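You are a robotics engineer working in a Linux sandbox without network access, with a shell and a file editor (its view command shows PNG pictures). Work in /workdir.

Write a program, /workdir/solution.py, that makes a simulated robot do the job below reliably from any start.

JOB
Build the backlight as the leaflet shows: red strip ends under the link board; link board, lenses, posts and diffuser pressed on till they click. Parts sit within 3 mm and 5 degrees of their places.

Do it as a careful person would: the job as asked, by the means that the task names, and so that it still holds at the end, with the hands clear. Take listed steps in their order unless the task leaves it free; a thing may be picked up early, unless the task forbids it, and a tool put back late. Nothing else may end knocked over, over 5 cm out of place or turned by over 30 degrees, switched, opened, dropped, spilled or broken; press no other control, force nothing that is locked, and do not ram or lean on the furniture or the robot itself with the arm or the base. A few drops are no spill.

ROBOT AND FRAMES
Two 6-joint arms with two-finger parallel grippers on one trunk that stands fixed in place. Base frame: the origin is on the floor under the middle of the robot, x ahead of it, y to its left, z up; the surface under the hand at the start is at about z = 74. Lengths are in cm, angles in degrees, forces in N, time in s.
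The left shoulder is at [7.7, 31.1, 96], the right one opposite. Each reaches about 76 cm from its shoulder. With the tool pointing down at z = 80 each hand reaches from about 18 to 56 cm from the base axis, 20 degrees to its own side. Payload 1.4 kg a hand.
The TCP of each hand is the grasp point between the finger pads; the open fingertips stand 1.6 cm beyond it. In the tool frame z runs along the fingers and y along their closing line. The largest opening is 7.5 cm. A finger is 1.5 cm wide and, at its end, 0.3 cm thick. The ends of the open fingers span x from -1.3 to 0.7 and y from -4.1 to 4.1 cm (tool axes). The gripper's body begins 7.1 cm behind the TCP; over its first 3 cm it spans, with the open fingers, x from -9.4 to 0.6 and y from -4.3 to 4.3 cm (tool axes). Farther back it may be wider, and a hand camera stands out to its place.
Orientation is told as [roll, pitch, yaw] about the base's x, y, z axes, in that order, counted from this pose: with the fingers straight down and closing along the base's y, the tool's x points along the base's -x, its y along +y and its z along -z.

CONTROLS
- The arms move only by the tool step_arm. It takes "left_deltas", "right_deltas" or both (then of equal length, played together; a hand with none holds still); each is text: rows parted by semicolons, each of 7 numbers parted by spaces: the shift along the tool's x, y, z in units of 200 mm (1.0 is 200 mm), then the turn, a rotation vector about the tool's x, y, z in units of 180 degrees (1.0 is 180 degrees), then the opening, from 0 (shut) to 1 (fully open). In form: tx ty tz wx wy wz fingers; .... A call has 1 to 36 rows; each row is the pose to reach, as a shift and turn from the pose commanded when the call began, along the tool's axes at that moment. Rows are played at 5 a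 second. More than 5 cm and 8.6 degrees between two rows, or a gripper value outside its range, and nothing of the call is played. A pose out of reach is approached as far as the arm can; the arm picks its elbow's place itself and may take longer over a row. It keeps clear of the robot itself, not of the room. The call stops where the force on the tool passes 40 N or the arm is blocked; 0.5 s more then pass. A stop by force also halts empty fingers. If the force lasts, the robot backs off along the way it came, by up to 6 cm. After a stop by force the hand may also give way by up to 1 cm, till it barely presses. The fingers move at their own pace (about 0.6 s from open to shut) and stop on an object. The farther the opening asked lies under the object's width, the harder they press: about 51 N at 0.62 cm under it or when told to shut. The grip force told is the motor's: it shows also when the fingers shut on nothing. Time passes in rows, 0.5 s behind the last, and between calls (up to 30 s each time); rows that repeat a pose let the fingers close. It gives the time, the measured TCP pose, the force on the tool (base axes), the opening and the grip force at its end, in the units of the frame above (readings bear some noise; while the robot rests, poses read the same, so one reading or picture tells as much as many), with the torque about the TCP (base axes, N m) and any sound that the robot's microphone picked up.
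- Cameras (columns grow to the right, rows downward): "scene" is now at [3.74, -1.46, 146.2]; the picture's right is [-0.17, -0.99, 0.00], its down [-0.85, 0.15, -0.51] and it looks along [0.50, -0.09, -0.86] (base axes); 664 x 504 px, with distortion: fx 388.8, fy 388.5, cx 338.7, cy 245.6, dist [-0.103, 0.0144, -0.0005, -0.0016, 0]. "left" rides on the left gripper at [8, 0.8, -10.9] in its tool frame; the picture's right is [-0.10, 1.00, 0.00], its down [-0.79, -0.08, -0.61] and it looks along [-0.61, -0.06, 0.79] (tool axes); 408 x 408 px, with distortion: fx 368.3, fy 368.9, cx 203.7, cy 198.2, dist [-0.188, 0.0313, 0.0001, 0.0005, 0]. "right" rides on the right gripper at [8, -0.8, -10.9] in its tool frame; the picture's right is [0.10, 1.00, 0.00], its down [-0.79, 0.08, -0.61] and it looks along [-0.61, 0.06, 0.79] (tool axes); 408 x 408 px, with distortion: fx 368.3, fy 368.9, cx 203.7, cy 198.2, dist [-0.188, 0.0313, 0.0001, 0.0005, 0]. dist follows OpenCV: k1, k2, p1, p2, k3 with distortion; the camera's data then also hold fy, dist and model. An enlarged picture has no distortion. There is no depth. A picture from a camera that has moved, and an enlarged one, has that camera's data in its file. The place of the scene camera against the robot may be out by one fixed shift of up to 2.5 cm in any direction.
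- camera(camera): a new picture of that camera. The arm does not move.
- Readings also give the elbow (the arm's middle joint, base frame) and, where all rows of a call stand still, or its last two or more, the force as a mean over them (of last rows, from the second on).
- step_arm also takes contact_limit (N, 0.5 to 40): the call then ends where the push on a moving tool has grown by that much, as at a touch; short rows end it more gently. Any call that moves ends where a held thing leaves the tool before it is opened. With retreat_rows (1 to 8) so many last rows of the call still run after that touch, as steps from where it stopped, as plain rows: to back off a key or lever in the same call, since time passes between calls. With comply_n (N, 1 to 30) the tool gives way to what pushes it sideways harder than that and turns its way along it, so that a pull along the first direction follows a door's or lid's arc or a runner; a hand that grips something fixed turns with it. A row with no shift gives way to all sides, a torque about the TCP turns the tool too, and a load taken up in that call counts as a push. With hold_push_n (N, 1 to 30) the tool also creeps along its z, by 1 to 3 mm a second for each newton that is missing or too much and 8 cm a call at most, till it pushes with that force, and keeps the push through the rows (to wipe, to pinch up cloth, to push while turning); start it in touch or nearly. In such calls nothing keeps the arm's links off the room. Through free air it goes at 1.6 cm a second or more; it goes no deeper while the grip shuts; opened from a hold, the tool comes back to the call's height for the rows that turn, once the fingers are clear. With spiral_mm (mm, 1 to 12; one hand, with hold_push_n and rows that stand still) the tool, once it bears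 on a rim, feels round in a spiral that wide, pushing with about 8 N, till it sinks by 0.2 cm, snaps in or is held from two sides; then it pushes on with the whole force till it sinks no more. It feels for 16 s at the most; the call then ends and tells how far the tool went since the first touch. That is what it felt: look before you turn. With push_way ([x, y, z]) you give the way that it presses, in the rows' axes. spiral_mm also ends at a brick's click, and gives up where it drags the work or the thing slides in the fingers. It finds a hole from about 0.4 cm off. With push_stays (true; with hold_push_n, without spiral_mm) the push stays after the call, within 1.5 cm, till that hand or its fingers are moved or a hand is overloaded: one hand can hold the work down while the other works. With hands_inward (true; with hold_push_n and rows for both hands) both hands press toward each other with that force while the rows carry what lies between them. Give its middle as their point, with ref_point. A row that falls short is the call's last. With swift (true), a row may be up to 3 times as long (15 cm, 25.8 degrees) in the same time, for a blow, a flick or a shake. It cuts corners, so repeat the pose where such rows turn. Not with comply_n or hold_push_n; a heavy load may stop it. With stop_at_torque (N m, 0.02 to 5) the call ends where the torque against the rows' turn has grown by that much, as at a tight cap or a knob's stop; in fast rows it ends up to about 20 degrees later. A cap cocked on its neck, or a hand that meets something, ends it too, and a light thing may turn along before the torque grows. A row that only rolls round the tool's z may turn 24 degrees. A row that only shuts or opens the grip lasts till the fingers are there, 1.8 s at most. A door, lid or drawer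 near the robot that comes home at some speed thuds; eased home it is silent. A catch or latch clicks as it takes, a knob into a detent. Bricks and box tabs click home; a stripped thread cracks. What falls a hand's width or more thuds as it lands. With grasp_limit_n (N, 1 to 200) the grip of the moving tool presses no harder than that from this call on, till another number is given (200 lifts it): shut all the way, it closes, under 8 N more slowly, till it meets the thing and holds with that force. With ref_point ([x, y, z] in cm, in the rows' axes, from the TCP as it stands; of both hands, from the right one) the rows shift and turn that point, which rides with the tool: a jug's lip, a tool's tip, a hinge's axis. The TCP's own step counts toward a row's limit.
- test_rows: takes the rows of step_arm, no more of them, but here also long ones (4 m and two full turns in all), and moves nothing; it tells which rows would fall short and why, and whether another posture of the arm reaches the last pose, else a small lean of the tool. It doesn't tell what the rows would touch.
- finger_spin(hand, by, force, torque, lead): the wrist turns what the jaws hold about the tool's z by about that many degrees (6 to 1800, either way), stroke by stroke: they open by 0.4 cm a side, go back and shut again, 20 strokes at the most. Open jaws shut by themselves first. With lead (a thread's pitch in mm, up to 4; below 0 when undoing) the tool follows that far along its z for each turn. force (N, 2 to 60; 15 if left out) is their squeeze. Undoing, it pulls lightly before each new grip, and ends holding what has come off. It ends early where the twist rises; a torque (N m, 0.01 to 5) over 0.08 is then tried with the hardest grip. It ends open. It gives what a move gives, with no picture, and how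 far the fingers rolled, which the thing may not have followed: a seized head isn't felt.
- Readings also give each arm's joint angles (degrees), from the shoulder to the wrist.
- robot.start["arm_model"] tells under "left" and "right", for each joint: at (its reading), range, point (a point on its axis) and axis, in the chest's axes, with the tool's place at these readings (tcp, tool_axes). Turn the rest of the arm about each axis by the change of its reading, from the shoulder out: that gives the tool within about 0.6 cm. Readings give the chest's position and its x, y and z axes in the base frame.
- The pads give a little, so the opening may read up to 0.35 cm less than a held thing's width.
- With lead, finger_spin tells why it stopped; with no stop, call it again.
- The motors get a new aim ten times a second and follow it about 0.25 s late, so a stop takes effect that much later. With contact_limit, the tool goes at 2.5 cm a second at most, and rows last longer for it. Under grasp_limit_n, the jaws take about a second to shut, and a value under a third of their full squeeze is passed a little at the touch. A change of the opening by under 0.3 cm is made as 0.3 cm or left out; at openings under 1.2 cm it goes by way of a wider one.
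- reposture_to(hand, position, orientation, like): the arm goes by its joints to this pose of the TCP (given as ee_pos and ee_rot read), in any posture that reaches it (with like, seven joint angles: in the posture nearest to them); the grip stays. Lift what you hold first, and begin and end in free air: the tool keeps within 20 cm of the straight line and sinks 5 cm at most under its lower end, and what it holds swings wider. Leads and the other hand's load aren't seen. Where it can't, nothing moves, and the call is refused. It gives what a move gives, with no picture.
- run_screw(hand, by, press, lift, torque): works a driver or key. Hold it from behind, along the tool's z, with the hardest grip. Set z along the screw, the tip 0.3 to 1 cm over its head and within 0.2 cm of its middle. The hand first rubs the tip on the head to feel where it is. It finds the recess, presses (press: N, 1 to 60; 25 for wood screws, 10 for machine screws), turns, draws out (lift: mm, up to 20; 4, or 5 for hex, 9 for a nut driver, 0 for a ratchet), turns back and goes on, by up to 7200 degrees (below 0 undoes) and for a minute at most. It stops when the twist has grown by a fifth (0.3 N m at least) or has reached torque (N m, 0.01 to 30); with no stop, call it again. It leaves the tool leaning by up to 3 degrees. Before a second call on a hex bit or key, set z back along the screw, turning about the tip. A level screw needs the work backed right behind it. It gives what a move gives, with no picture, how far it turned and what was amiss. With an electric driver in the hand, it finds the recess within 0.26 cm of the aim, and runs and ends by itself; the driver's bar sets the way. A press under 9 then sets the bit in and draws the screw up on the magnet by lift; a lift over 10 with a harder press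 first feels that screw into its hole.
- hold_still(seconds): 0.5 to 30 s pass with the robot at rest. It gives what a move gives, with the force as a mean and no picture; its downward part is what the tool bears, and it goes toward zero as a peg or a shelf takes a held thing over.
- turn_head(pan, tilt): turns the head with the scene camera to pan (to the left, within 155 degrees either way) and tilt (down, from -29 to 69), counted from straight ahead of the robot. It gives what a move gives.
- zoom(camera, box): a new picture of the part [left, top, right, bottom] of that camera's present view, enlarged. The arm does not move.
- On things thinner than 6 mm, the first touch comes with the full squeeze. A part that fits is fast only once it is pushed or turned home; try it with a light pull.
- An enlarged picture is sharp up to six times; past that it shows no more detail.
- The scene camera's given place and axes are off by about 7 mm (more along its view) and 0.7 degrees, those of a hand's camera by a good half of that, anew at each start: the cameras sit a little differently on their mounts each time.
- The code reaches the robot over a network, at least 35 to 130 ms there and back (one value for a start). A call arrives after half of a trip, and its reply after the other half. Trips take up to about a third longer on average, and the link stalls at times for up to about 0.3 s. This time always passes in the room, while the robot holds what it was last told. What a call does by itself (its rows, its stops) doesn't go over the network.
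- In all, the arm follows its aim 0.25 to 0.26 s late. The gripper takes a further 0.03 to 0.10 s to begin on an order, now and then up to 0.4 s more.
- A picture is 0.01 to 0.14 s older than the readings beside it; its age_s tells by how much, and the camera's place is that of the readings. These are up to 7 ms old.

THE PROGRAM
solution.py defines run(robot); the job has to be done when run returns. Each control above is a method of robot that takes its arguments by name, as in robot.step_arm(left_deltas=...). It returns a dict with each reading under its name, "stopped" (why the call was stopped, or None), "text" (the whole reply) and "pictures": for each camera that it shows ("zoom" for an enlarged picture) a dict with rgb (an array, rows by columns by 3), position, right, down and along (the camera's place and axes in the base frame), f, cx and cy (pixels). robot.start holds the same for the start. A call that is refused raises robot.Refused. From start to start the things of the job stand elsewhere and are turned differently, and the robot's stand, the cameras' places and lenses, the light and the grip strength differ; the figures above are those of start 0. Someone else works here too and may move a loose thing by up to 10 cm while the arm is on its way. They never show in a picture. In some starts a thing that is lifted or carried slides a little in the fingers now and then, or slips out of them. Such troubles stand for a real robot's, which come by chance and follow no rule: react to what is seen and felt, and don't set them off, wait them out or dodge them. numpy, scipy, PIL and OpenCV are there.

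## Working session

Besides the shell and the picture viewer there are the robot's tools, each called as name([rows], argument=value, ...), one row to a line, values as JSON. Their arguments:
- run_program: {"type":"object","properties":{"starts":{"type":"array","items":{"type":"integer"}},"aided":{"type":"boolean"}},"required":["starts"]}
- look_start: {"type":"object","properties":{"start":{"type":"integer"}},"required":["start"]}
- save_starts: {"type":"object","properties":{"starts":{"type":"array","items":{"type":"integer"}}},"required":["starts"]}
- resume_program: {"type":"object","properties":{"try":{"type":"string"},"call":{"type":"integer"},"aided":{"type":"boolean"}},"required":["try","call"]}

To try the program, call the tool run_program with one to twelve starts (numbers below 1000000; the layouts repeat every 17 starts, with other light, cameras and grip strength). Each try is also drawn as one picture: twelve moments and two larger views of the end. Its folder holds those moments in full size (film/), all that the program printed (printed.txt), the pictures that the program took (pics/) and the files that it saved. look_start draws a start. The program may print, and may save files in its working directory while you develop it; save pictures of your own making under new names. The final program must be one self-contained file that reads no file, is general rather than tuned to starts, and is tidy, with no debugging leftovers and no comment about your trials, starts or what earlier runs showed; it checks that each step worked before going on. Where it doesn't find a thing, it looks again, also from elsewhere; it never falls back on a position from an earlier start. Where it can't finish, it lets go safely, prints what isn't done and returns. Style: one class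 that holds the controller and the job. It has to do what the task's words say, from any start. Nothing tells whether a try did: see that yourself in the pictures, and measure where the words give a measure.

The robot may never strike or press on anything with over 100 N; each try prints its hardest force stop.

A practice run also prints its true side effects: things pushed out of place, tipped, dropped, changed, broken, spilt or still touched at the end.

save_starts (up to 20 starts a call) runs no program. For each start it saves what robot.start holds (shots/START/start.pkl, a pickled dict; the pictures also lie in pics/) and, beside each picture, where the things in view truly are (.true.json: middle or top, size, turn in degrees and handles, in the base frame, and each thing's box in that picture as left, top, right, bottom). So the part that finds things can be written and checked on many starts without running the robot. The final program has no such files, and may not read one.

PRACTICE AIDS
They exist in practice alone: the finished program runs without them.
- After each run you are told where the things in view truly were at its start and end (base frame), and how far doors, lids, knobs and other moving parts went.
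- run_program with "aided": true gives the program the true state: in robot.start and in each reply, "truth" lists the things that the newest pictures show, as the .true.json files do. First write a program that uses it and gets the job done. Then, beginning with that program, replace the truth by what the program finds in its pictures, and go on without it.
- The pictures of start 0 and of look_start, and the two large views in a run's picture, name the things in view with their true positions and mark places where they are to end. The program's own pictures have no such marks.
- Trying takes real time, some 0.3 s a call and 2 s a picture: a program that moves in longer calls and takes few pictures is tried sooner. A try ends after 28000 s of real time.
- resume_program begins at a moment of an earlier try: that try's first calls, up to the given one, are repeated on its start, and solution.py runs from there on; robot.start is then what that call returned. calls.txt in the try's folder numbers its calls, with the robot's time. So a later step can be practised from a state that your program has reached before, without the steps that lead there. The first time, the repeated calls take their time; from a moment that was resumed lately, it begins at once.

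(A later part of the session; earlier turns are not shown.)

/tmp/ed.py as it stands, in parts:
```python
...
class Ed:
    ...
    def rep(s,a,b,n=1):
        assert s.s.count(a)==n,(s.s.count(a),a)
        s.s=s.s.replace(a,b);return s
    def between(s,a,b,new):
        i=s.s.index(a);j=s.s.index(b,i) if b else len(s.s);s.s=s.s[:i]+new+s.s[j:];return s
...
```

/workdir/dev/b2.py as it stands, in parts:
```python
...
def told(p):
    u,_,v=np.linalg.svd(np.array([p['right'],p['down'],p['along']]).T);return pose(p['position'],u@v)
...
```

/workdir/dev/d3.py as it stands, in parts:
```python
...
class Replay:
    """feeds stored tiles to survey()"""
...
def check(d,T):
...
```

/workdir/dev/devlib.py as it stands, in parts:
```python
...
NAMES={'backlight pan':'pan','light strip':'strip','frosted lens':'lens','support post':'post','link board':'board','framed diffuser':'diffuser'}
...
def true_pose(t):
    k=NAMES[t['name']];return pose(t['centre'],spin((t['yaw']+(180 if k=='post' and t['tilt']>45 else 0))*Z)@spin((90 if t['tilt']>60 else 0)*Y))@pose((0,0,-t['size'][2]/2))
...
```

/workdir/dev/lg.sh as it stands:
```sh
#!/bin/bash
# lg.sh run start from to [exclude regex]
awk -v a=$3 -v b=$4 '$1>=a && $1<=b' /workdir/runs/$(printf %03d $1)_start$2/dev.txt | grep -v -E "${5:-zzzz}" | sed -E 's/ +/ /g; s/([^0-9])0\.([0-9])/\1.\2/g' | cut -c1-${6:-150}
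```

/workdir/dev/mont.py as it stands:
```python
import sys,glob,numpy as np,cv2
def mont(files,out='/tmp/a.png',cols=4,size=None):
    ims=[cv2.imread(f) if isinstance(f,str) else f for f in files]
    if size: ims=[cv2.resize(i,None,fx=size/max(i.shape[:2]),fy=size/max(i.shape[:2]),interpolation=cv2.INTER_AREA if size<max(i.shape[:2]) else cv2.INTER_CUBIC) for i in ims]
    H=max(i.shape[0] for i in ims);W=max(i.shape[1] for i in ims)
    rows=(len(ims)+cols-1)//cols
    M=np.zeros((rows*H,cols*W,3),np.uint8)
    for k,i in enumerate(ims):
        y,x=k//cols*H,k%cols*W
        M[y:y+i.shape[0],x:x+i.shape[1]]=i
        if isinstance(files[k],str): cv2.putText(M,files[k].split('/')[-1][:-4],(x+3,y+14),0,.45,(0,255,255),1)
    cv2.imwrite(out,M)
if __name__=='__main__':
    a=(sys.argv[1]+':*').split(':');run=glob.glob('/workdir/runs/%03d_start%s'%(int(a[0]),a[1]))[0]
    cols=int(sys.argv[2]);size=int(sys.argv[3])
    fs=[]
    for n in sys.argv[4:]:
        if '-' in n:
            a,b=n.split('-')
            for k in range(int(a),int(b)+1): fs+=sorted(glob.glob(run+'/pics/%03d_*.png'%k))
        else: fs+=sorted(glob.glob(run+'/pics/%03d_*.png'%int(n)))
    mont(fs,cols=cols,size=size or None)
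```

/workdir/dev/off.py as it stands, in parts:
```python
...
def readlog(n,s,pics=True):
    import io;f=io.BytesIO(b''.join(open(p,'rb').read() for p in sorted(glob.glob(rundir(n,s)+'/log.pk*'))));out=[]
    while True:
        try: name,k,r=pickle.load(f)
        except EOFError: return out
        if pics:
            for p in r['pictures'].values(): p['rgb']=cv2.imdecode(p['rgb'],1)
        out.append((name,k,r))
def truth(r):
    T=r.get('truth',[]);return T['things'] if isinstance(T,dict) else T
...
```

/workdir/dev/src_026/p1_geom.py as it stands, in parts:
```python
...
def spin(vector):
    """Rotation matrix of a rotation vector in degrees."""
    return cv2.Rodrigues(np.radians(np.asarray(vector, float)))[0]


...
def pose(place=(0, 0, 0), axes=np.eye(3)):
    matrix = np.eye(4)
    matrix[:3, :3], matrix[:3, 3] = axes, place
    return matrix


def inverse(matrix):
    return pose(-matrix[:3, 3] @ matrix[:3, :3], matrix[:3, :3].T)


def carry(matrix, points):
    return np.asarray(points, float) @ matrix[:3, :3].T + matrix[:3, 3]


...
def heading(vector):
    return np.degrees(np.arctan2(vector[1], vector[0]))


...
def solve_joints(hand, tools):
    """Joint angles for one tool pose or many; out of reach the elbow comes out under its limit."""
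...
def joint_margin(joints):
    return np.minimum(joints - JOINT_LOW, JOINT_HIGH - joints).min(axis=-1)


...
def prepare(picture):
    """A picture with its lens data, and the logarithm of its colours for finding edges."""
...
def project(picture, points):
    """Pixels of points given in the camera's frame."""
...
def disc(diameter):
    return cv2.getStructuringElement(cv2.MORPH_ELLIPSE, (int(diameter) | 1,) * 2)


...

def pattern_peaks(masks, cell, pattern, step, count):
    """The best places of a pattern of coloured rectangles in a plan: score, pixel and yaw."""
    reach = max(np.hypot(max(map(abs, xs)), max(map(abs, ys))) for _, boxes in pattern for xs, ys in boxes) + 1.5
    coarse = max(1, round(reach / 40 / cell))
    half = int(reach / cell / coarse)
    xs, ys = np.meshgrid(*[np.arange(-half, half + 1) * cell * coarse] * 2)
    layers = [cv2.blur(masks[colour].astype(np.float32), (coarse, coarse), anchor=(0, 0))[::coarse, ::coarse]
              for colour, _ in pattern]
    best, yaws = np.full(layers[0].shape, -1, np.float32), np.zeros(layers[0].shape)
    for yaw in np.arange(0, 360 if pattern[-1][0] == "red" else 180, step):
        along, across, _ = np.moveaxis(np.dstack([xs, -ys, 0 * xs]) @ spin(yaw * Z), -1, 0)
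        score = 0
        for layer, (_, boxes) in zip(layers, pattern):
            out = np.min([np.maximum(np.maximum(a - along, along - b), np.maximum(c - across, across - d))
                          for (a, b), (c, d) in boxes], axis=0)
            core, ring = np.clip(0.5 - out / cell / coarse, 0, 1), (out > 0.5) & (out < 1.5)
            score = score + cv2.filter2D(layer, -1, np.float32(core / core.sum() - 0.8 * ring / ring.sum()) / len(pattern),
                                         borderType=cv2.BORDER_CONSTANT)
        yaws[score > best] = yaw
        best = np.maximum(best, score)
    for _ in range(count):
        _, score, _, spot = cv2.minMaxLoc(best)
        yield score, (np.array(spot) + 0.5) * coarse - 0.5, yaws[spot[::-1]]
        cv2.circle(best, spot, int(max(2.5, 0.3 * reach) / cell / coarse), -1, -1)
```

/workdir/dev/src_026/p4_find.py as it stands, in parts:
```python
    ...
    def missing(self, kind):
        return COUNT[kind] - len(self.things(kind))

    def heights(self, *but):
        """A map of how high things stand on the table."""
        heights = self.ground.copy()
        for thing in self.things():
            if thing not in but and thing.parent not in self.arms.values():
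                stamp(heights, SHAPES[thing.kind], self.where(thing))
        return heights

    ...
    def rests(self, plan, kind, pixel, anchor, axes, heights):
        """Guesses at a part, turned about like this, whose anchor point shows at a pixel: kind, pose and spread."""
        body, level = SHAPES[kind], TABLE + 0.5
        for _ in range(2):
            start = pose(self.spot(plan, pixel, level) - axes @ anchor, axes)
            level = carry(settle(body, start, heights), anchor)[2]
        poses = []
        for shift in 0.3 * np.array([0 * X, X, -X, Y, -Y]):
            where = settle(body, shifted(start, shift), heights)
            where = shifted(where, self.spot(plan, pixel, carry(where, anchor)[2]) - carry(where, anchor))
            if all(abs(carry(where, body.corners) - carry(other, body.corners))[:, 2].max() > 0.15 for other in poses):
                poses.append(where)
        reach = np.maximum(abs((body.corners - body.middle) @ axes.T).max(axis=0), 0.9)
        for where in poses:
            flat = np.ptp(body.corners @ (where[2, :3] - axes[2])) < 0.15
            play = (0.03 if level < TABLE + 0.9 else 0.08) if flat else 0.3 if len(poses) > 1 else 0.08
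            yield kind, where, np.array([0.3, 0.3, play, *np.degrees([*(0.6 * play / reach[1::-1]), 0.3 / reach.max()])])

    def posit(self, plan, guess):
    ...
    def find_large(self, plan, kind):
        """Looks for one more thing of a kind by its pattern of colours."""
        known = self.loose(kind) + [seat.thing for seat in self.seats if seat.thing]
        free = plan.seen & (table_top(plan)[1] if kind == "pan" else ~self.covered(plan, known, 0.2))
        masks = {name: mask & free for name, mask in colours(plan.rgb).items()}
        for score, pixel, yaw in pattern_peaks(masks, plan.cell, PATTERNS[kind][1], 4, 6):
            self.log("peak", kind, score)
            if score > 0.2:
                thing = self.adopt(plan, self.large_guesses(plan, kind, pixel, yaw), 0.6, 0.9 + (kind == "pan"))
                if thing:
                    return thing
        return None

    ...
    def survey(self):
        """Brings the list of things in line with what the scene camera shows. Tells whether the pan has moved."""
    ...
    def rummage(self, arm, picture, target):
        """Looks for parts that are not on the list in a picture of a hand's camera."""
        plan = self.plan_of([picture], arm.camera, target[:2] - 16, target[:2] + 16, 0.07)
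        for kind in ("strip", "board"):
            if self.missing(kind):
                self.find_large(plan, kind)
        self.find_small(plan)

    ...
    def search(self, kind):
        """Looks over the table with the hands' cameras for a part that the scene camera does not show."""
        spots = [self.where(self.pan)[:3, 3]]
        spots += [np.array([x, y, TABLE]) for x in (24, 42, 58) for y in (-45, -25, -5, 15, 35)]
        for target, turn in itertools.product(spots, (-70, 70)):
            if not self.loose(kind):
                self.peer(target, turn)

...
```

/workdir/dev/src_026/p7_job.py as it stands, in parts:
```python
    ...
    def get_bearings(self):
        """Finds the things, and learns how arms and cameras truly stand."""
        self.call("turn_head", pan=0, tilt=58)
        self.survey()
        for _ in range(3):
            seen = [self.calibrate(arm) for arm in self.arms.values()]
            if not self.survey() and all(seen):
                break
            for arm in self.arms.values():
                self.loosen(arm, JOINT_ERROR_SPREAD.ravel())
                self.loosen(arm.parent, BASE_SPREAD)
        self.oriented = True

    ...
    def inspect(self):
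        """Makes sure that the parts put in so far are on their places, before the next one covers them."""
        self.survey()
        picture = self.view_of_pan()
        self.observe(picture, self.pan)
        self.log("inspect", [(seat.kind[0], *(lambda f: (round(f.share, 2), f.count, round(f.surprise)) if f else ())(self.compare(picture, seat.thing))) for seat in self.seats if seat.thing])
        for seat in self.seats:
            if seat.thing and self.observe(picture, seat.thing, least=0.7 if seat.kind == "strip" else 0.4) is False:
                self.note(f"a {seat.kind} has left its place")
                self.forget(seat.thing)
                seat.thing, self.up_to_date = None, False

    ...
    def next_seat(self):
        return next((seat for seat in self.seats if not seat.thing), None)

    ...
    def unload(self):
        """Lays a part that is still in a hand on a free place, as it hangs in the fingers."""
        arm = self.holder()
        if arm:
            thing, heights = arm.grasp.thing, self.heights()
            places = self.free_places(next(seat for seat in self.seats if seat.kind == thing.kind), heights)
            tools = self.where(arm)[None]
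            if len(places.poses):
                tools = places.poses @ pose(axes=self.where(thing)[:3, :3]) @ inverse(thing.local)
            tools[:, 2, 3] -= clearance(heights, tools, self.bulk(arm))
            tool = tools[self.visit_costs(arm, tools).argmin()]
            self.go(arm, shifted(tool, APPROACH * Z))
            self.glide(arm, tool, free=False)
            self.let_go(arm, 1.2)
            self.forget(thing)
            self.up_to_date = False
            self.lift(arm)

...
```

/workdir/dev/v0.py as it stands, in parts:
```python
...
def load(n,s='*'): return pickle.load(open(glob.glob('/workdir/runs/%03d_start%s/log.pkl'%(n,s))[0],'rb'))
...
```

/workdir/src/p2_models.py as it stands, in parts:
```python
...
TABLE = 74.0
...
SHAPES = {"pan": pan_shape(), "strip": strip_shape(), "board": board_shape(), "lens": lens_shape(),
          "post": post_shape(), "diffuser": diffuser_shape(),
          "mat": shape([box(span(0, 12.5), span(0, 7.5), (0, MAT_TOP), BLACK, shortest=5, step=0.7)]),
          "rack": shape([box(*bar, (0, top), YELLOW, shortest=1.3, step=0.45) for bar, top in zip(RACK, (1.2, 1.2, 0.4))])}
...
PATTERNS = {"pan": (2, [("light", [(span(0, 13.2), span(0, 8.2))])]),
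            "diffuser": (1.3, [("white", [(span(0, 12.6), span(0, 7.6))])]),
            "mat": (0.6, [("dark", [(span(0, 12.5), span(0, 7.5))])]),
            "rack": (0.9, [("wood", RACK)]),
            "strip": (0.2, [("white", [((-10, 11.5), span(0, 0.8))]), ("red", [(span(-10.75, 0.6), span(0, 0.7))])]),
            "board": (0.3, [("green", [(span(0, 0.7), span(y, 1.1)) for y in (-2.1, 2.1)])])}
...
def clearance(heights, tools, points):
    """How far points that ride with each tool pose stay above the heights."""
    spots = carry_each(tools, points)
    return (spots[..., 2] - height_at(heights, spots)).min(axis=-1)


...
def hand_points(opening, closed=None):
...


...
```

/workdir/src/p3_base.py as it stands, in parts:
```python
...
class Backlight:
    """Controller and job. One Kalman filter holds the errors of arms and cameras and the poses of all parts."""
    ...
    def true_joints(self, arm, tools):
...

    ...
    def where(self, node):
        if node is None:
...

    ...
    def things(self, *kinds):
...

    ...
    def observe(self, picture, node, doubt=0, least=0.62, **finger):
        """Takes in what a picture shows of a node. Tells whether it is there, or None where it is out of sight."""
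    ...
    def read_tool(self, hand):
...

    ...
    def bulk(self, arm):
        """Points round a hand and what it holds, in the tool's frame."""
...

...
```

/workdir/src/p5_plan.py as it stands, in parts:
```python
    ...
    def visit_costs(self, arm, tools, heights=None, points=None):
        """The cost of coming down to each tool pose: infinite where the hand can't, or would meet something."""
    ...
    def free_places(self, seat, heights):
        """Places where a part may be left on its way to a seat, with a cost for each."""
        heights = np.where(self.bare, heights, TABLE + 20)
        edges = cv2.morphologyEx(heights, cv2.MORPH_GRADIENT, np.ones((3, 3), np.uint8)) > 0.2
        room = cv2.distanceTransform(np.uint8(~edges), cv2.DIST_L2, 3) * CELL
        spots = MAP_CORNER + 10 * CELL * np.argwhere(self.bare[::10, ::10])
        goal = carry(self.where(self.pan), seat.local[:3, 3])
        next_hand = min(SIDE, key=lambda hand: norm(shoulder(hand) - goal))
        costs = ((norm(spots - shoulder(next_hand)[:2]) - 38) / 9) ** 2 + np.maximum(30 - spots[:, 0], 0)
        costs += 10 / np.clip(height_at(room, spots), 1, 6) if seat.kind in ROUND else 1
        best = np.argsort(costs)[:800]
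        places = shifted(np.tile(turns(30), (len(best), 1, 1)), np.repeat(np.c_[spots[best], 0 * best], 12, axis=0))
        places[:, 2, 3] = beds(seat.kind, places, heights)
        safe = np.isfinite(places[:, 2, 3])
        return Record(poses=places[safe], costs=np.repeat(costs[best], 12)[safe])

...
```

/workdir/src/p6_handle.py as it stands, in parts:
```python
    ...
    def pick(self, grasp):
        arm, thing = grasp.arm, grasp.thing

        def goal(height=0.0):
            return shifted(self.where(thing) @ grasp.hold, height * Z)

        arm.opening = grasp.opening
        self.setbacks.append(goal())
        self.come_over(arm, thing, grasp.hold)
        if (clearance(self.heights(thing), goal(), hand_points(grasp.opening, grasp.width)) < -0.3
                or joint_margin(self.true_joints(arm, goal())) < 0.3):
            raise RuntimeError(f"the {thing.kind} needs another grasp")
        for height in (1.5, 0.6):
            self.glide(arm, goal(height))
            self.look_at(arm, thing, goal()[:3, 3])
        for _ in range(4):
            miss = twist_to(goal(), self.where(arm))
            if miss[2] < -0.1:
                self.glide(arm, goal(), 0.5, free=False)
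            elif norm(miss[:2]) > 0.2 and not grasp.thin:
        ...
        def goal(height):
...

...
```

```bash
cd /workdir/dev; export PYTHONPATH=$PYTHONPATH:.; cat w3.py | head -40; cat devlib.py | head -120; bash lg.sh 27 67 40 52 'zzz' 150 | head -60
```

```text
from rp import *
M=module(25,19,cur=True)
ims=[]
class D(M.Dev):
    prefill=10
    def log(s,*a):
        if a[0] in('blot','SURVEY moved','NOTE','pick'): print(s.robot.n,*map(M.fmt,a))
    def pale_spots(s,plan):
        p=M.Dev.pale_spots(s,plan)
        red,_,blue=cv2.split(cv2.GaussianBlur(plan.rgb,(0,0),.8));t=blue/(red+1)
        sh=s.covered(plan,s.things('diffuser'))&(red>115)
        print(np.percentile(t[sh],[1,10,50,90,97,99,99.8]))
        im=np.clip(plan.rgb,0,255).astype(np.uint8)[...,::-1].copy();im[p>0]=(0,0,255);ims.append(im[700:1400,50:500]);return p
d=play(M,D,34)
for t in d.loose('lens','post'): print(t.kind,d.where(t)[:3,3],M.angle(d.where(t)[:3,2],M.Z))
cv2.imwrite('/tmp/a.png',np.hstack(ims))

import pickle,time,traceback,zlib
np.set_printoptions(precision=2,suppress=True,linewidth=200)
NAMES={'backlight pan':'pan','light strip':'strip','frosted lens':'lens','support post':'post','link board':'board','framed diffuser':'diffuser'}
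class Tap:
    def __init__(s,robot):
        s._r=robot;s.start=robot.start;s.Refused=robot.Refused;s.n=0;s.f=open('log.pk','wb');s.truth=[];s.part=0
        if len(s.start.get('pictures',{}))<3:
            s.start=dict(robot.hold_still(seconds=.5));s.start['pictures']={c:robot.camera(camera=c)['pictures'][c] for c in('scene','left','right')}
        s.dump(('start',{},s.start))
    def dump(s,e):
        name,k,r=e;r=dict(r);r['pictures']={c:{**p,'rgb':cv2.imencode('.png',np.ascontiguousarray(p['rgb']))[1]} for c,p in r.get('pictures',{}).items()}
        if s.f.tell()>35e6: s.part+=1;s.f=open('log.pk%d'%s.part,'wb')
        pickle.dump((name,k,r),s.f);s.f.flush()
    def __getattr__(s,name):
        def call(**k):
            r=getattr(s._r,name)(**k);s.n+=1;s.dump((name,k,r))
            if r.get('pictures'):
                T=r.get('truth',[]);s.truth=T['things'] if isinstance(T,dict) else T
            return r
        return call
LOG=open('dev.txt','w',buffering=1) if not os.environ.get('OFFLINE') else None
def say(*a): print(*a,file=LOG)
def true_pose(t):
    k=NAMES[t['name']];return pose(t['centre'],spin((t['yaw']+(180 if k=='post' and t['tilt']>45 else 0))*Z)@spin((90 if t['tilt']>60 else 0)*Y))@pose((0,0,-t['size'][2]/2))
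def fmt(x):
    if isinstance(x,(float,np.floating)): return '%.2f'%x
    if isinstance(x,(tuple,list)): return '('+' '.join(fmt(y) for y in x)+')'
    if isinstance(x,np.ndarray): return '['+' '.join('%.2f'%y for y in x.ravel())+']'
    return str(x)
class TimeUp(Exception): pass
class Dev(Backlight):
    limit=1900;stop_after=None;prefill=0
    def log(s,*a):
        if a[0] not in('guess','blot','peak') or s.robot.n>12: say(s.robot.n,'%.0f'%s.reply['time_s'],*map(fmt,a))
    def note(s,t): s.log('NOTE',str(t))
    def call(s,c,**k):
        if s.reply['time_s']>s.limit: raise TimeUp()
        r=Backlight.call(s,c,**k)
        if r.get('heard'): s.log('HEARD',r['heard'])
        return r
    def tru(s,thing):
        """true and estimated middle, in the pan's frame"""
        T=[t for t in s.robot.truth if NAMES.get(t['name'])==thing.kind];P=[t for t in s.robot.truth if 'pan' in t['name']]
        if P: s.tp=true_pose(P[0])
        if not T or not hasattr(s,'tp') or not s.pan: return ''
        c=SHAPES[thing.kind].corners;m=carry(s.tp@inverse(s.where(s.pan))@s.where(thing),(c.min(0)+c.max(0))/2)
        t=min(T,key=lambda t:norm(m-t['centre']))
        return 'err %s tilt %.0f/%d'%(fmt(m-t['centre']),angle(s.where(thing)[:3,2],Z),t['tilt'])
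    def check_hold(s,arm,pic):
        r=Backlight.check_hold(s,arm,pic);s.log('  true',s.tru(arm.grasp.thing));return r
    def find_pan(s,plan):
        r=Backlight.find_pan(s,plan)
        for seat in s.seats[:s.prefill]: seat.thing=s.new_thing(seat.kind,seat.local.copy(),[.02]*6,s.pan)
        s.prefill=0;return r
    def survey(s):
        r=Backlight.survey(s);s.log('SURVEY moved',r,{k:s.missing(k) for k in COUNT if s.missing(k)});return r
    def observe(s,picture,node,doubt=0,least=0.62,**finger):
        s.last=None;r=Backlight.observe(s,picture,node,doubt,least,**finger);f=s.last
        if r is False or (r and f.surprise>12 and least>0): s.log('   obs',r,node.kind,node.number,s.where(node)[:3,3],f.share,f.count,'s%.0f'%f.surprise)
        return r
    def compare(s,*a,**k): s.last=Backlight.compare(s,*a,**k);return s.last
    def grip(s,arm,o,rows=4):
        if o==0 and getattr(s,'target',None) is not None and s.target in s.nodes: s.log('  target',s.tru(s.target))
        return Backlight.grip(s,arm,o,rows)
    def pick(s,g): s.target=g.thing;Backlight.pick(s,g);s.target=None
    def drag(s,p): s.log('DRAG',p.thing.kind,p.arm.hand,s.where(p.thing)[:3,3],p.way,p.cost);Backlight.drag(s,p)
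    def press_on(s,spot): s.log('PRESS',spot);r=Backlight.press_on(s,spot);s.view_of_pan();s.log('  true',[(t['centre'],t['tilt']) for t in s.robot.truth if t['name'] in('framed diffuser','backlight pan')]);return r
    def fill(s,seat):
        s.log('==== SEAT',sum(x.thing is not None for x in s.seats),seat.kind);Backlight.fill(s,seat)
def run(robot):
    d=Dev(Tap(robot))
    try: d.build()
    except TimeUp: d.log('TIME UP')
    except Exception: say(traceback.format_exc());print(traceback.format_exc()[-300:])
    print('filled',sum(x.thing is not None for x in d.seats),'t',d.reply['time_s'])
40 80 hold ((.99 112 1) (.99 113 0)) [-.58 .02 -1.01 .61 -.68 -.16]
40 80 true err [.11 .09 .17] tilt 1/0
40 80 holding inf None
51 93 obs False lens 95 [23.69 1.70 74.00] .77 44 s0
51 93 peak diffuser .71
51 93 guess diffuser [32.44 -55.13 74.00] .00 .60
51 93 peak strip .91
51 93 guess strip [39.73 -24.07 76.53] 10.49 .43
51 93 guess strip [39.65 -24.03 76.65] 8.42 .43
51 93 peak strip .67
51 93 guess strip [56.42 -28.19 79.86] 22.99 .09
51 93 peak strip .60
51 93 guess strip [55.91 -18.56 80.49] 22.99 .06
51 93 guess strip [55.77 -18.51 80.67] 22.99 .07
51 93 guess strip [56.05 -18.61 80.32] 22.99 .07
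51 93 guess strip [55.63 -18.46 80.85] 22.99 .09
51 93 peak strip .59
51 93 guess strip [52.73 -21.25 86.18] 50.10 .20
51 93 guess strip [52.50 -21.16 86.46] 50.10 .21
51 93 peak strip .59
51 93 guess strip [56.59 -16.64 76.29] 11.45 .14
51 93 peak strip .56
51 93 guess strip [52.18 -34.39 77.23] .10 .15
51 93 blot .96 7.73
51 93 guess post [48.71 -25.13 74.65] 90.00 .43
51 93 guess post [46.52 -25.02 74.66] 90.00 .27
51 93 guess post [47.34 -24.92 74.00] .00 .32
51 93 guess lens [47.68 -25.11 74.00] .00 .44
51 93 guess lens [47.71 -25.13 75.05] 180.00 .24
51 93 guess lens [47.49 -24.44 74.90] 90.00 .32
51 93 guess lens [47.44 -25.54 74.90] 90.00 .26
51 93 blot .95 6.64
51 93 guess post [46.36 -25.03 74.65] 90.00 .56
51 93 guess post [44.17 -24.91 74.66] 90.00 .68
51 93 guess post [45.01 -24.82 74.00] .00 .66
51 93 guess lens [45.32 -25.00 74.00] .00 .00
51 93 guess lens [45.36 -25.02 75.05] 180.00 .00
51 93 guess lens [45.15 -24.33 74.90] 90.00 .51
51 93 guess lens [45.09 -25.44 74.90] 90.00 -.14
51 93 blot .94 7.23
51 93 guess post [36.41 -24.38 75.13] 90.11 .43
51 93 guess post [34.22 -24.26 75.13] 89.90 .40
51 93 guess post [35.12 -24.17 74.47] .09 .32
51 93 guess lens [35.36 -24.35 74.47] .09 .43
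51 93 guess lens [35.38 -24.37 75.52] 179.92 .28
51 93 guess lens [35.23 -23.68 75.37] 89.99 .34
51 93 guess lens [35.17 -24.79 75.37] 90.01 .43
51 93 blot .94 7.17
51 93 guess post [30.46 -24.08 75.15] 87.01 .35
51 93 guess post [30.49 -24.07 75.12] 90.12 .37
51 93 guess post [30.35 -24.16 75.14] 77.84 .37
51 93 guess post [30.29 -24.12 75.27] 76.28 .39
51 93 guess post [28.39 -23.68 75.61] 111.09 .46
51 93 guess post [28.39 -23.56 75.97] 119.40 .50
51 93 guess post [28.36 -23.96 75.46] 108.36 .42
51 93 guess post [28.80 -24.63 75.04] 54.20 .42
51 93 guess post [29.24 -23.87 74.46] .09 .45
51 93 guess post [28.90 -24.61 75.15] 52.06 .42
51 93 guess post [28.68 -24.54 75.38] 55.88 .51
51 93 guess lens [29.19 -24.18 74.92] 30.17 .50
```

View /workdir/runs/027_start67/film.png

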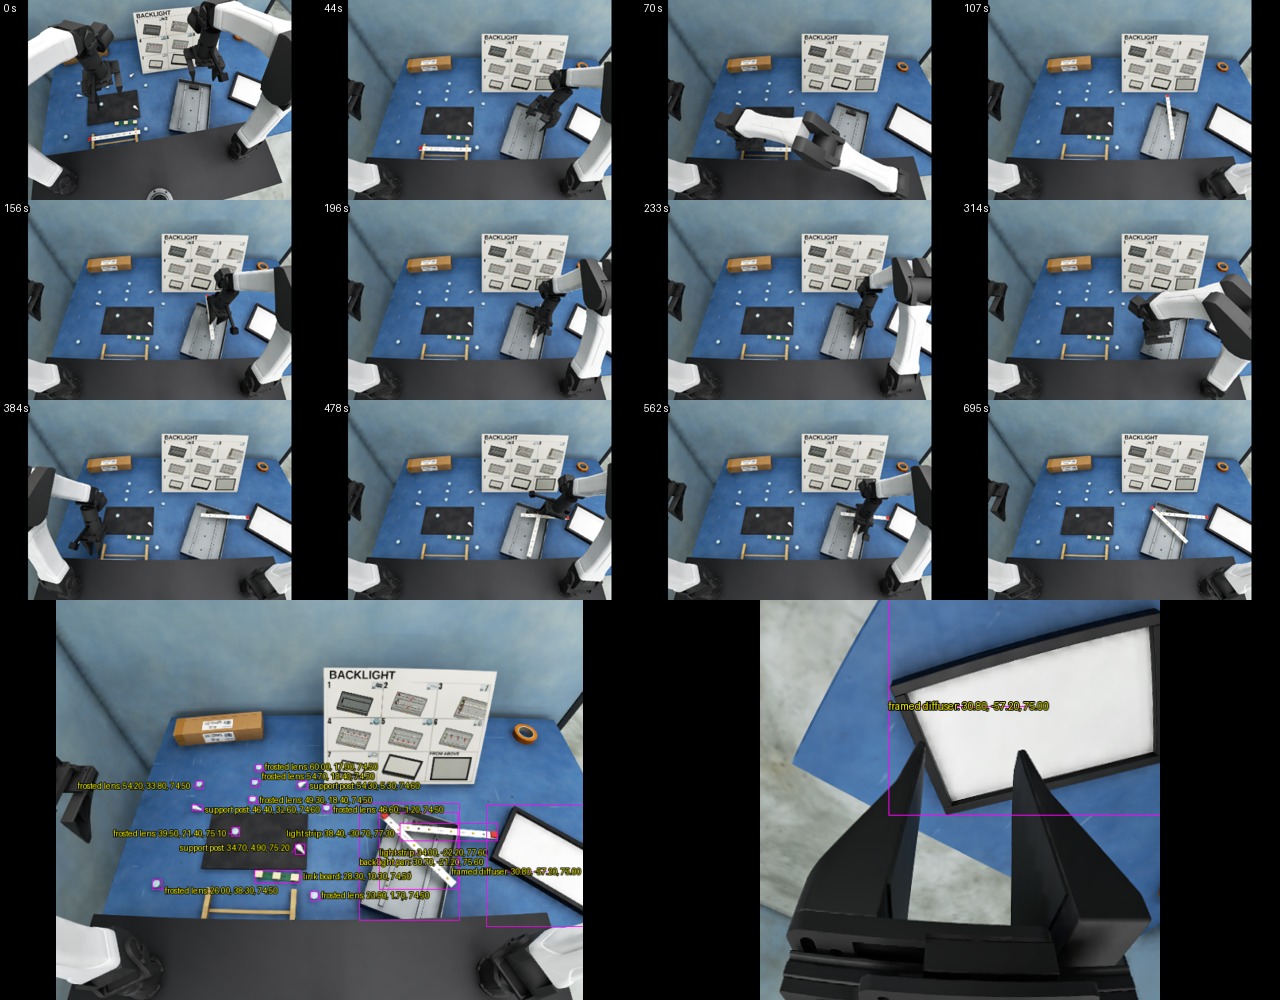

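```bash
cd /workdir/dev; export PYTHONPATH=$PYTHONPATH:.; cp -r ../src src_027; cat ed.py; cat > z3.py <<'EOF'
# coverage of the things by tiles, for the worst lens
from off import *
import glob,json
for tilt in (58,62):
  print('tilt',tilt)
  for s in range(17):
    st=pickle.load(open('/workdir/shots/%d/start.pkl'%s,'rb'))
    f=glob.glob('/workdir/shots/%d/**/*scene*.true.json'%s,recursive=True)[0]
    T=json.load(open(f));T=T['things'] if isinstance(T,dict) else T
    P=[]
    for t in T:
        if t['name'] in NAMES:
            k=NAMES[t['name']];P+=list(carry(true_pose(t),SHAPES[k].corners))
    P=np.array(P);P=P[P[:,0]>19]
    pic=prepare(st['pictures']['scene']);pic.focal[:]=400
    pan,t0=st['head pan, tilt'];R=spin(pan*Z)@spin(tilt*Y)@np.array([[0,0,1],[-1,0,0],[0,-1,0.]])
    px=project(pic,carry(inverse(pose(pic.told[:3,3],R)),P))
    print(s,pan,px.min(0).round(),px.max(0).round(),pic.centre.round(),pic.size,end=' | ' if s%2==0 else '\n')
  print()
EOF
python z3.py
```

```text
import sys
class Ed:
    def __init__(s,p): s.p='/workdir/src/'+[f for f in __import__('os').listdir('/workdir/src') if f.startswith(p)][0];s.s=open(s.p).read()
    def rep(s,a,b,n=1):
        assert s.s.count(a)==n,(s.s.count(a),a)
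        s.s=s.s.replace(a,b);return s
    def between(s,a,b,new):
        i=s.s.index(a);j=s.s.index(b,i) if b else len(s.s);s.s=s.s[:i]+new+s.s[j:];return s
    def __enter__(s): return s
    def __exit__(s,t,*a):
        if t is None: open(s.p,'w').write(s.s)
tilt 58
0 -9.9 [137. 165.] [591. 343.] [339. 246.] [664 504] | 1 0.4 [115. 175.] [613. 377.] [339. 246.] [664 504]
2 -0.4 [113. 151.] [632. 382.] [339. 246.] [664 504] | 3 -10.2 [125. 189.] [624. 401.] [339. 246.] [664 504]
4 -1.5 [ 91. 177.] [558. 340.] [339. 246.] [664 504] | 5 -10.1 [ 98. 194.] [568. 407.] [339. 246.] [664 504]
6 -2.8 [106. 178.] [608. 387.] [339. 246.] [664 504] | 7 3.6 [122. 157.] [641. 355.] [339. 246.] [664 504]
8 -6.2 [140. 168.] [611. 382.] [339. 246.] [664 504] | 9 -8.9 [144. 165.] [601. 369.] [339. 246.] [664 504]
10 -5.9 [119. 153.] [590. 354.] [339. 246.] [664 504] | 11 -1.8 [115. 187.] [621. 376.] [339. 246.] [664 504]
12 -2.3 [ 89. 163.] [558. 347.] [339. 246.] [664 504] | 13 -6.0 [194. 169.] [631. 334.] [339. 246.] [664 504]
14 -4.5 [ 52. 170.] [602. 382.] [339. 246.] [664 504] | 15 -10.2 [144. 116.] [568. 363.] [339. 246.] [664 504]
16 -13.2 [ 83. 202.] [632. 396.] [339. 246.] [664 504] | 
tilt 62
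0 -9.9 [139. 137.] [592. 314.] [339. 246.] [664 504] | 1 0.4 [116. 147.] [612. 347.] [339. 246.] [664 504]
2 -0.4 [115. 122.] [633. 353.] [339. 246.] [664 504] | 3 -10.2 [126. 162.] [625. 371.] [339. 246.] [664 504]
4 -1.5 [ 92. 149.] [557. 311.] [339. 246.] [664 504] | 5 -10.1 [ 98. 166.] [567. 377.] [339. 246.] [664 504]
6 -2.8 [109. 150.] [609. 358.] [339. 246.] [664 504] | 7 3.6 [124. 128.] [639. 326.] [339. 246.] [664 504]
8 -6.2 [140. 140.] [611. 352.] [339. 246.] [664 504] | 9 -8.9 [146. 137.] [602. 340.] [339. 246.] [664 504]
10 -5.9 [120. 123.] [589. 326.] [339. 246.] [664 504] | 11 -1.8 [117. 159.] [620. 347.] [339. 246.] [664 504]
12 -2.3 [ 88. 134.] [556. 319.] [339. 246.] [664 504] | 13 -6.0 [195. 141.] [630. 306.] [339. 246.] [664 504]
14 -4.5 [ 55. 141.] [602. 353.] [339. 246.] [664 504] | 15 -10.2 [145.  86.] [571. 335.] [339. 246.] [664 504]
16 -13.2 [ 88. 174.] [633. 366.] [339. 246.] [664 504] | 
```

```bash
cd /workdir/dev; export PYTHONPATH=$PYTHONPATH:.; cat > /tmp/e1.py <<'EOF'
from ed import Ed
with Ed('p1') as e:
    e.between('def pattern_peaks(',None,'''def pattern_peaks(masks, seen, cell, pattern, step, count):
    """The best places of a pattern of coloured rectangles in a plan, which may show only a part of it: score, pixel, yaw."""
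    reach = max(np.hypot(max(map(abs, xs)), max(map(abs, ys))) for _, boxes in pattern for xs, ys in boxes) + 1.5
    coarse = max(1, round(reach / 40 / cell))
    half = int(reach / cell / coarse)
    xs, ys = np.meshgrid(*[np.arange(-half, half + 1) * cell * coarse] * 2)
    *layers, seen = [cv2.blur(np.float32(mask), (coarse, coarse), anchor=(0, 0))[::coarse, ::coarse]
                     for mask in [masks[colour] for colour, _ in pattern] + [seen]]

    def mean(layer, weights):
        return cv2.filter2D(layer, -1, np.float32(weights / weights.sum()), borderType=cv2.BORDER_CONSTANT)

    best, yaws = np.zeros((2, *seen.shape))
    for yaw in np.arange(0, 360 if pattern[-1][0] == "red" else 180, step):
        along, across, _ = np.moveaxis(np.dstack([xs, -ys, 0 * xs]) @ spin(yaw * Z), -1, 0)
        score = 1
        for layer, (_, boxes) in zip(layers, pattern):
            out = np.min([np.maximum(np.maximum(a - along, along - b), np.maximum(c - across, across - d))
                          for (a, b), (c, d) in boxes], axis=0)
            core, ring = np.clip(0.5 - out / cell / coarse, 0, 1), (out > 0.5) & (out < 1.5)
            contrast = (mean(layer, core) - 0.8 * mean(layer, ring)) / np.maximum(0.15 + 0.85 * mean(seen, core), 0.5)
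            score = score * np.maximum(contrast, 0) ** (1 / len(pattern))
        yaws[score > best] = yaw
        best = np.maximum(best, score)
    for _ in range(count):
        _, score, _, spot = cv2.minMaxLoc(best)
        yield score, (np.array(spot) + 0.5) * coarse - 0.5, yaws[spot[::-1]]
        cv2.circle(best, spot, int(max(2.5, 0.3 * reach) / cell / coarse), 0, -1)
''')
with Ed('p4') as e:
    e.rep('''            flat = np.ptp(body.corners @ (where[2, :3] - axes[2])) < 0.15
            play = (0.03 if level < TABLE + 0.9 else 0.08) if flat else 0.3 if len(poses) > 1 else 0.08
            yield kind, where, np.array([0.3, 0.3, play, *np.degrees([*(0.6 * play / reach[1::-1]), 0.3 / reach.max()])])
''','''            slant = np.ptp(body.corners @ (where[2, :3] - axes[2]))
            play = (0.03 if level < TABLE + 0.9 else 0.08) if slant < 0.15 else 0.3 if len(poses) > 1 else 0.08
            aside = 0.3 + 0.2 * max(slant - 0.5, 0)
            yield kind, where, np.r_[aside, aside, play, np.degrees([*(0.6 * play / reach[1::-1]), aside / reach.max()])]
''')
    e.rep('''        for score, pixel, yaw in pattern_peaks(masks, plan.cell, PATTERNS[kind][1], 4, 6):''',
'''        masks["wood"] = cv2.morphologyEx(np.uint8(masks["wood"]), cv2.MORPH_TOPHAT, disc(2.5 / plan.cell))    # bars only
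        for score, pixel, yaw in pattern_peaks(masks, plan.seen, plan.cell, PATTERNS[kind][1], 4, 6):''')
    e.rep('''        for kind in ("strip", "board"):
            if self.missing(kind):''','''        for kind in ("rack", "diffuser", "strip", "board"):
            if self.missing(kind):''')
    e.rep('''        spots = [self.where(self.pan)[:3, 3]]
''','''        spots = [self.where(thing)[:3, 3] for thing in self.things("rack") * (kind == "strip") + [self.pan]]
''')
with Ed('p5') as e:
    e.rep('''        return Record(poses=places[safe], costs=np.repeat(costs[best], 12)[safe])''',
'''        costs = np.repeat(costs[best], 12) + 5 * (places[:, 2, 3] > TABLE + 2)
        return Record(poses=places[safe], costs=costs[safe])''')
with Ed('p6') as e:
    e.rep('''        if (clearance(self.heights(thing), goal(), hand_points(grasp.opening, grasp.width)) < -0.3
                or joint_margin(self.true_joints(arm, goal())) < 0.3):
''','''        room = clearance(self.heights(thing), goal(), hand_points(grasp.opening, grasp.width))
        if room < -0.3 or (room > 0.3 and grasp.thin) or joint_margin(self.true_joints(arm, goal())) < 0.3:
''')
with Ed('p7') as e:
    e.rep('pan=0, tilt=58','pan=float(self.robot.start["head pan, tilt"][0]), tilt=58')
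    e.rep('''        for seat in self.seats:
            if seat.thing and self.observe(picture, seat.thing, least=0.7 if seat.kind == "strip" else 0.4) is False:''',
'''        least = 0.7 if self.next_seat().kind == "board" else 0.4
        for seat in self.seats:
            if seat.thing and self.observe(picture, seat.thing, least=least) is False:''')
    e.rep('''            tools = self.where(arm)[None]
            if len(places.poses):
                tools = places.poses @ pose(axes=self.where(thing)[:3, :3]) @ inverse(thing.local)
            tools[:, 2, 3] -= clearance(heights, tools, self.bulk(arm))
            tool = tools[self.visit_costs(arm, tools).argmin()]
''','''            hanging = self.where(thing)[:3, :3]
            lengthwise = spin(-heading(hanging[:, int(thing.kind == "board")]) * Z) @ hanging
            tools = np.array([*(places.poses @ pose(axes=lengthwise) @ inverse(thing.local)), self.where(arm)])
            tools[:, 2, 3] -= clearance(heights, tools, self.bulk(arm))
            tool = tools[(self.visit_costs(arm, tools) + np.r_[places.costs, 100]).argmin()]
''')
EOF
python /tmp/e1.py; cat off.py; python d3.py v 27:67 2>&1 | grep -v -E 'lens|post|blot' | cut -c1-170 | head -40
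```

```text
import os,glob,sys
os.environ['OFFLINE']='1';os.environ['OPENBLAS_NUM_THREADS']='1'
_f='/tmp/all_%d.py'%os.getuid();_s=''.join(open(f).read() for f in sorted(glob.glob('/workdir/src/p[0-9]*.py'))+['/workdir/dev/devlib.py']);open(_f,'w').write(_s);exec(compile(_s,_f,'exec'))
from mont import mont
def rundir(n,s): return glob.glob('/workdir/runs/%03d_start%s'%(n,s))[0]
def readlog(n,s,pics=True):
    import io;f=io.BytesIO(b''.join(open(p,'rb').read() for p in sorted(glob.glob(rundir(n,s)+'/log.pk*'))));out=[]
    while True:
        try: name,k,r=pickle.load(f)
        except EOFError: return out
        if pics:
            for p in r['pictures'].values(): p['rgb']=cv2.imdecode(p['rgb'],1)
        out.append((name,k,r))
def truth(r):
    T=r.get('truth',[]);return T['things'] if isinstance(T,dict) else T
def rtool(r,h): return pose(r[h+'_ee_pos'],Rotation.from_euler('xyz',r[h+'_ee_rot'],degrees=True).as_matrix()@DOWN)
def draw(pic,fits,k=2):
    im=cv2.resize(np.clip(pic.rgb,0,255).astype(np.uint8)[...,::-1],None,fx=k,fy=k,interpolation=cv2.INTER_CUBIC)
    for f in fits:
        if f is None: continue
        for (u,v),g in zip(f.line.pixels,f.found):
            cv2.circle(im,(int((u+.5)*k*16-8),int((v+.5)*k*16-8)),12,(0,255,0) if g>.5 else (0,0,255),-1,cv2.LINE_AA,4)
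    return im
      peak pan 0.88
      guess pan [28.65 -19.59 74.00] 0.00 0.96
      guess pan [28.65 -19.59 74.00] 0.00 0.57
      peak mat 0.96
      guess mat [36.78 16.65 74.00] 0.00 0.97
      peak rack 0.48
      guess rack [83.66 34.97 74.00] 0.00 0.23
      peak rack 0.36
      guess rack [83.98 31.39 74.00] 0.00 0.10
      peak rack 0.30
      guess rack [20.31 16.45 74.00] 0.00 0.57
      peak rack 0.30
      guess rack [82.73 38.54 74.00] 0.00 0.07
      peak rack 0.28
      guess rack [64.52 31.51 74.00] 0.00 0.13
      peak rack 0.26
      guess rack [74.20 37.56 74.00] 0.00 0.11
      peak diffuser 0.92
      guess diffuser [31.05 -56.45 74.00] 0.00 0.97
      peak strip 0.88
      guess strip [23.17 17.17 74.00] 0.00 0.79
      peak strip 0.32
      guess strip [75.02 -51.28 74.00] 0.00 0.07
      peak strip 0.24
      guess strip [68.55 -51.49 74.00] 0.00 0.08
      peak strip 0.18
      peak strip 0.17
      peak strip 0.17
      peak strip 0.17
      peak board 0.92
      guess board [28.17 10.83 74.00] 0.00 0.97
67 22.7s
    {'rack': 1, 'strip': 1} strip [23.0, 15.8, 75.6] err [ 0.41  0.35 -1.25] tilt 0/0 ax 0
     MISSING light strip [17.6, 15.8, 75.6]
```

```bash
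cd /workdir/dev; export PYTHONPATH=$PYTHONPATH:.; cat > z4.py <<'EOF'
"""fresh survey on the k-th group of tiles: z4.py v|q run:start:k,k"""
from d3 import *
def groups(L):
    return [k for k,e in enumerate(L) if e[0]=='zoom' and e[1].get('camera')=='scene' and list(e[1]['box'])==[30,100,254,270]]
def loadk(L,i):
    Z_=L[i:i+6];T={}
    for e in Z_:
        for t in truth(e[2]): T[(t['name'],tuple(t['centre']))]=t
    last=[e[2] for e in L[:i] if 'left_ee_pos' in e[2]][-1]
    d=Backlight(Replay(L[0][2],[e[2]['pictures']['zoom'] for e in Z_]));d.reply=last;d.park=lambda a:None
    for h,a in d.arms.items(): a.joints=solve_joints(h,d.read_tool(h))
    return d,list(T.values())
if __name__=='__main__':
  for a in sys.argv[2:]:
    run_,s,ks=a.split(':');L=readlog(int(run_),int(s));G=groups(L);print(G)
    for k in map(int,ks.split(',')):
        d,T=loadk(L,G[k])
        if sys.argv[1]=='v': d.log=lambda *a:print('     ',*map(fmt,a))
        t0=time.time();d.survey();print(s,k,G[k],'%.1fs'%(time.time()-t0));check(d,T)
EOF
python z4.py v 27:67:2,4 2>&1 | grep -v -E 'guess (lens|post|rack)|blot|peak rack' | cut -c1-170 | head -60
```

```text
[4, 24, 46, 52, 174, 180, 382]
      peak pan 0.85
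      guess pan [28.65 -19.59 74.00] 0.00 0.87
      guess pan [28.65 -19.59 74.00] 0.00 0.56
      peak mat 0.95
      guess mat [36.77 16.65 74.00] 0.00 0.97
      peak diffuser 0.93
      guess diffuser [31.03 -56.46 74.00] 0.00 0.97
      peak strip 0.86
      guess strip [39.98 -23.46 76.50] 10.48 0.98
      peak strip 0.33
      guess strip [74.97 -51.19 74.00] 0.00 0.08
      peak strip 0.25
      guess strip [68.81 -51.41 74.00] 0.00 0.09
      peak strip 0.18
      peak strip 0.18
      peak strip 0.17
      peak strip 0.17
      peak board 0.92
      guess board [28.15 10.94 74.00] 0.00 0.98
67 2 46 22.7s
    {'strip': 1} strip [38.4, -23.8, 76.9] err [ 0.2  -0.26 -0.43] tilt 10/8 ax 2
     MISSING light strip [17.6, 15.8, 75.6]
      peak pan 0.78
      guess pan [28.65 -19.59 74.00] 0.00 0.85
      guess pan [28.65 -19.59 74.00] 0.00 0.56
      peak mat 0.96
      guess mat [36.77 16.60 74.00] 0.00 0.97
      peak diffuser 0.93
      guess diffuser [31.04 -56.48 74.00] 0.00 0.96
      peak strip 0.86
      guess strip [37.58 -31.87 77.14] 14.17 0.95
      peak strip 0.32
      guess strip [75.21 -50.96 74.00] 0.00 0.07
      peak strip 0.24
      guess strip [69.06 -51.18 74.00] 0.00 0.09
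      peak strip 0.18
      peak strip 0.18
      peak strip 0.17
      peak strip 0.17
      peak board 0.92
      guess board [28.09 10.88 74.00] 0.00 0.98
67 4 174 27.7s
    {'strip': 1} strip [37.9, -30.9, 77.3] err [ 0.29 -0.32 -0.48] tilt 11/8 ax 3
     MISSING light strip [17.6, 15.8, 75.6]
```

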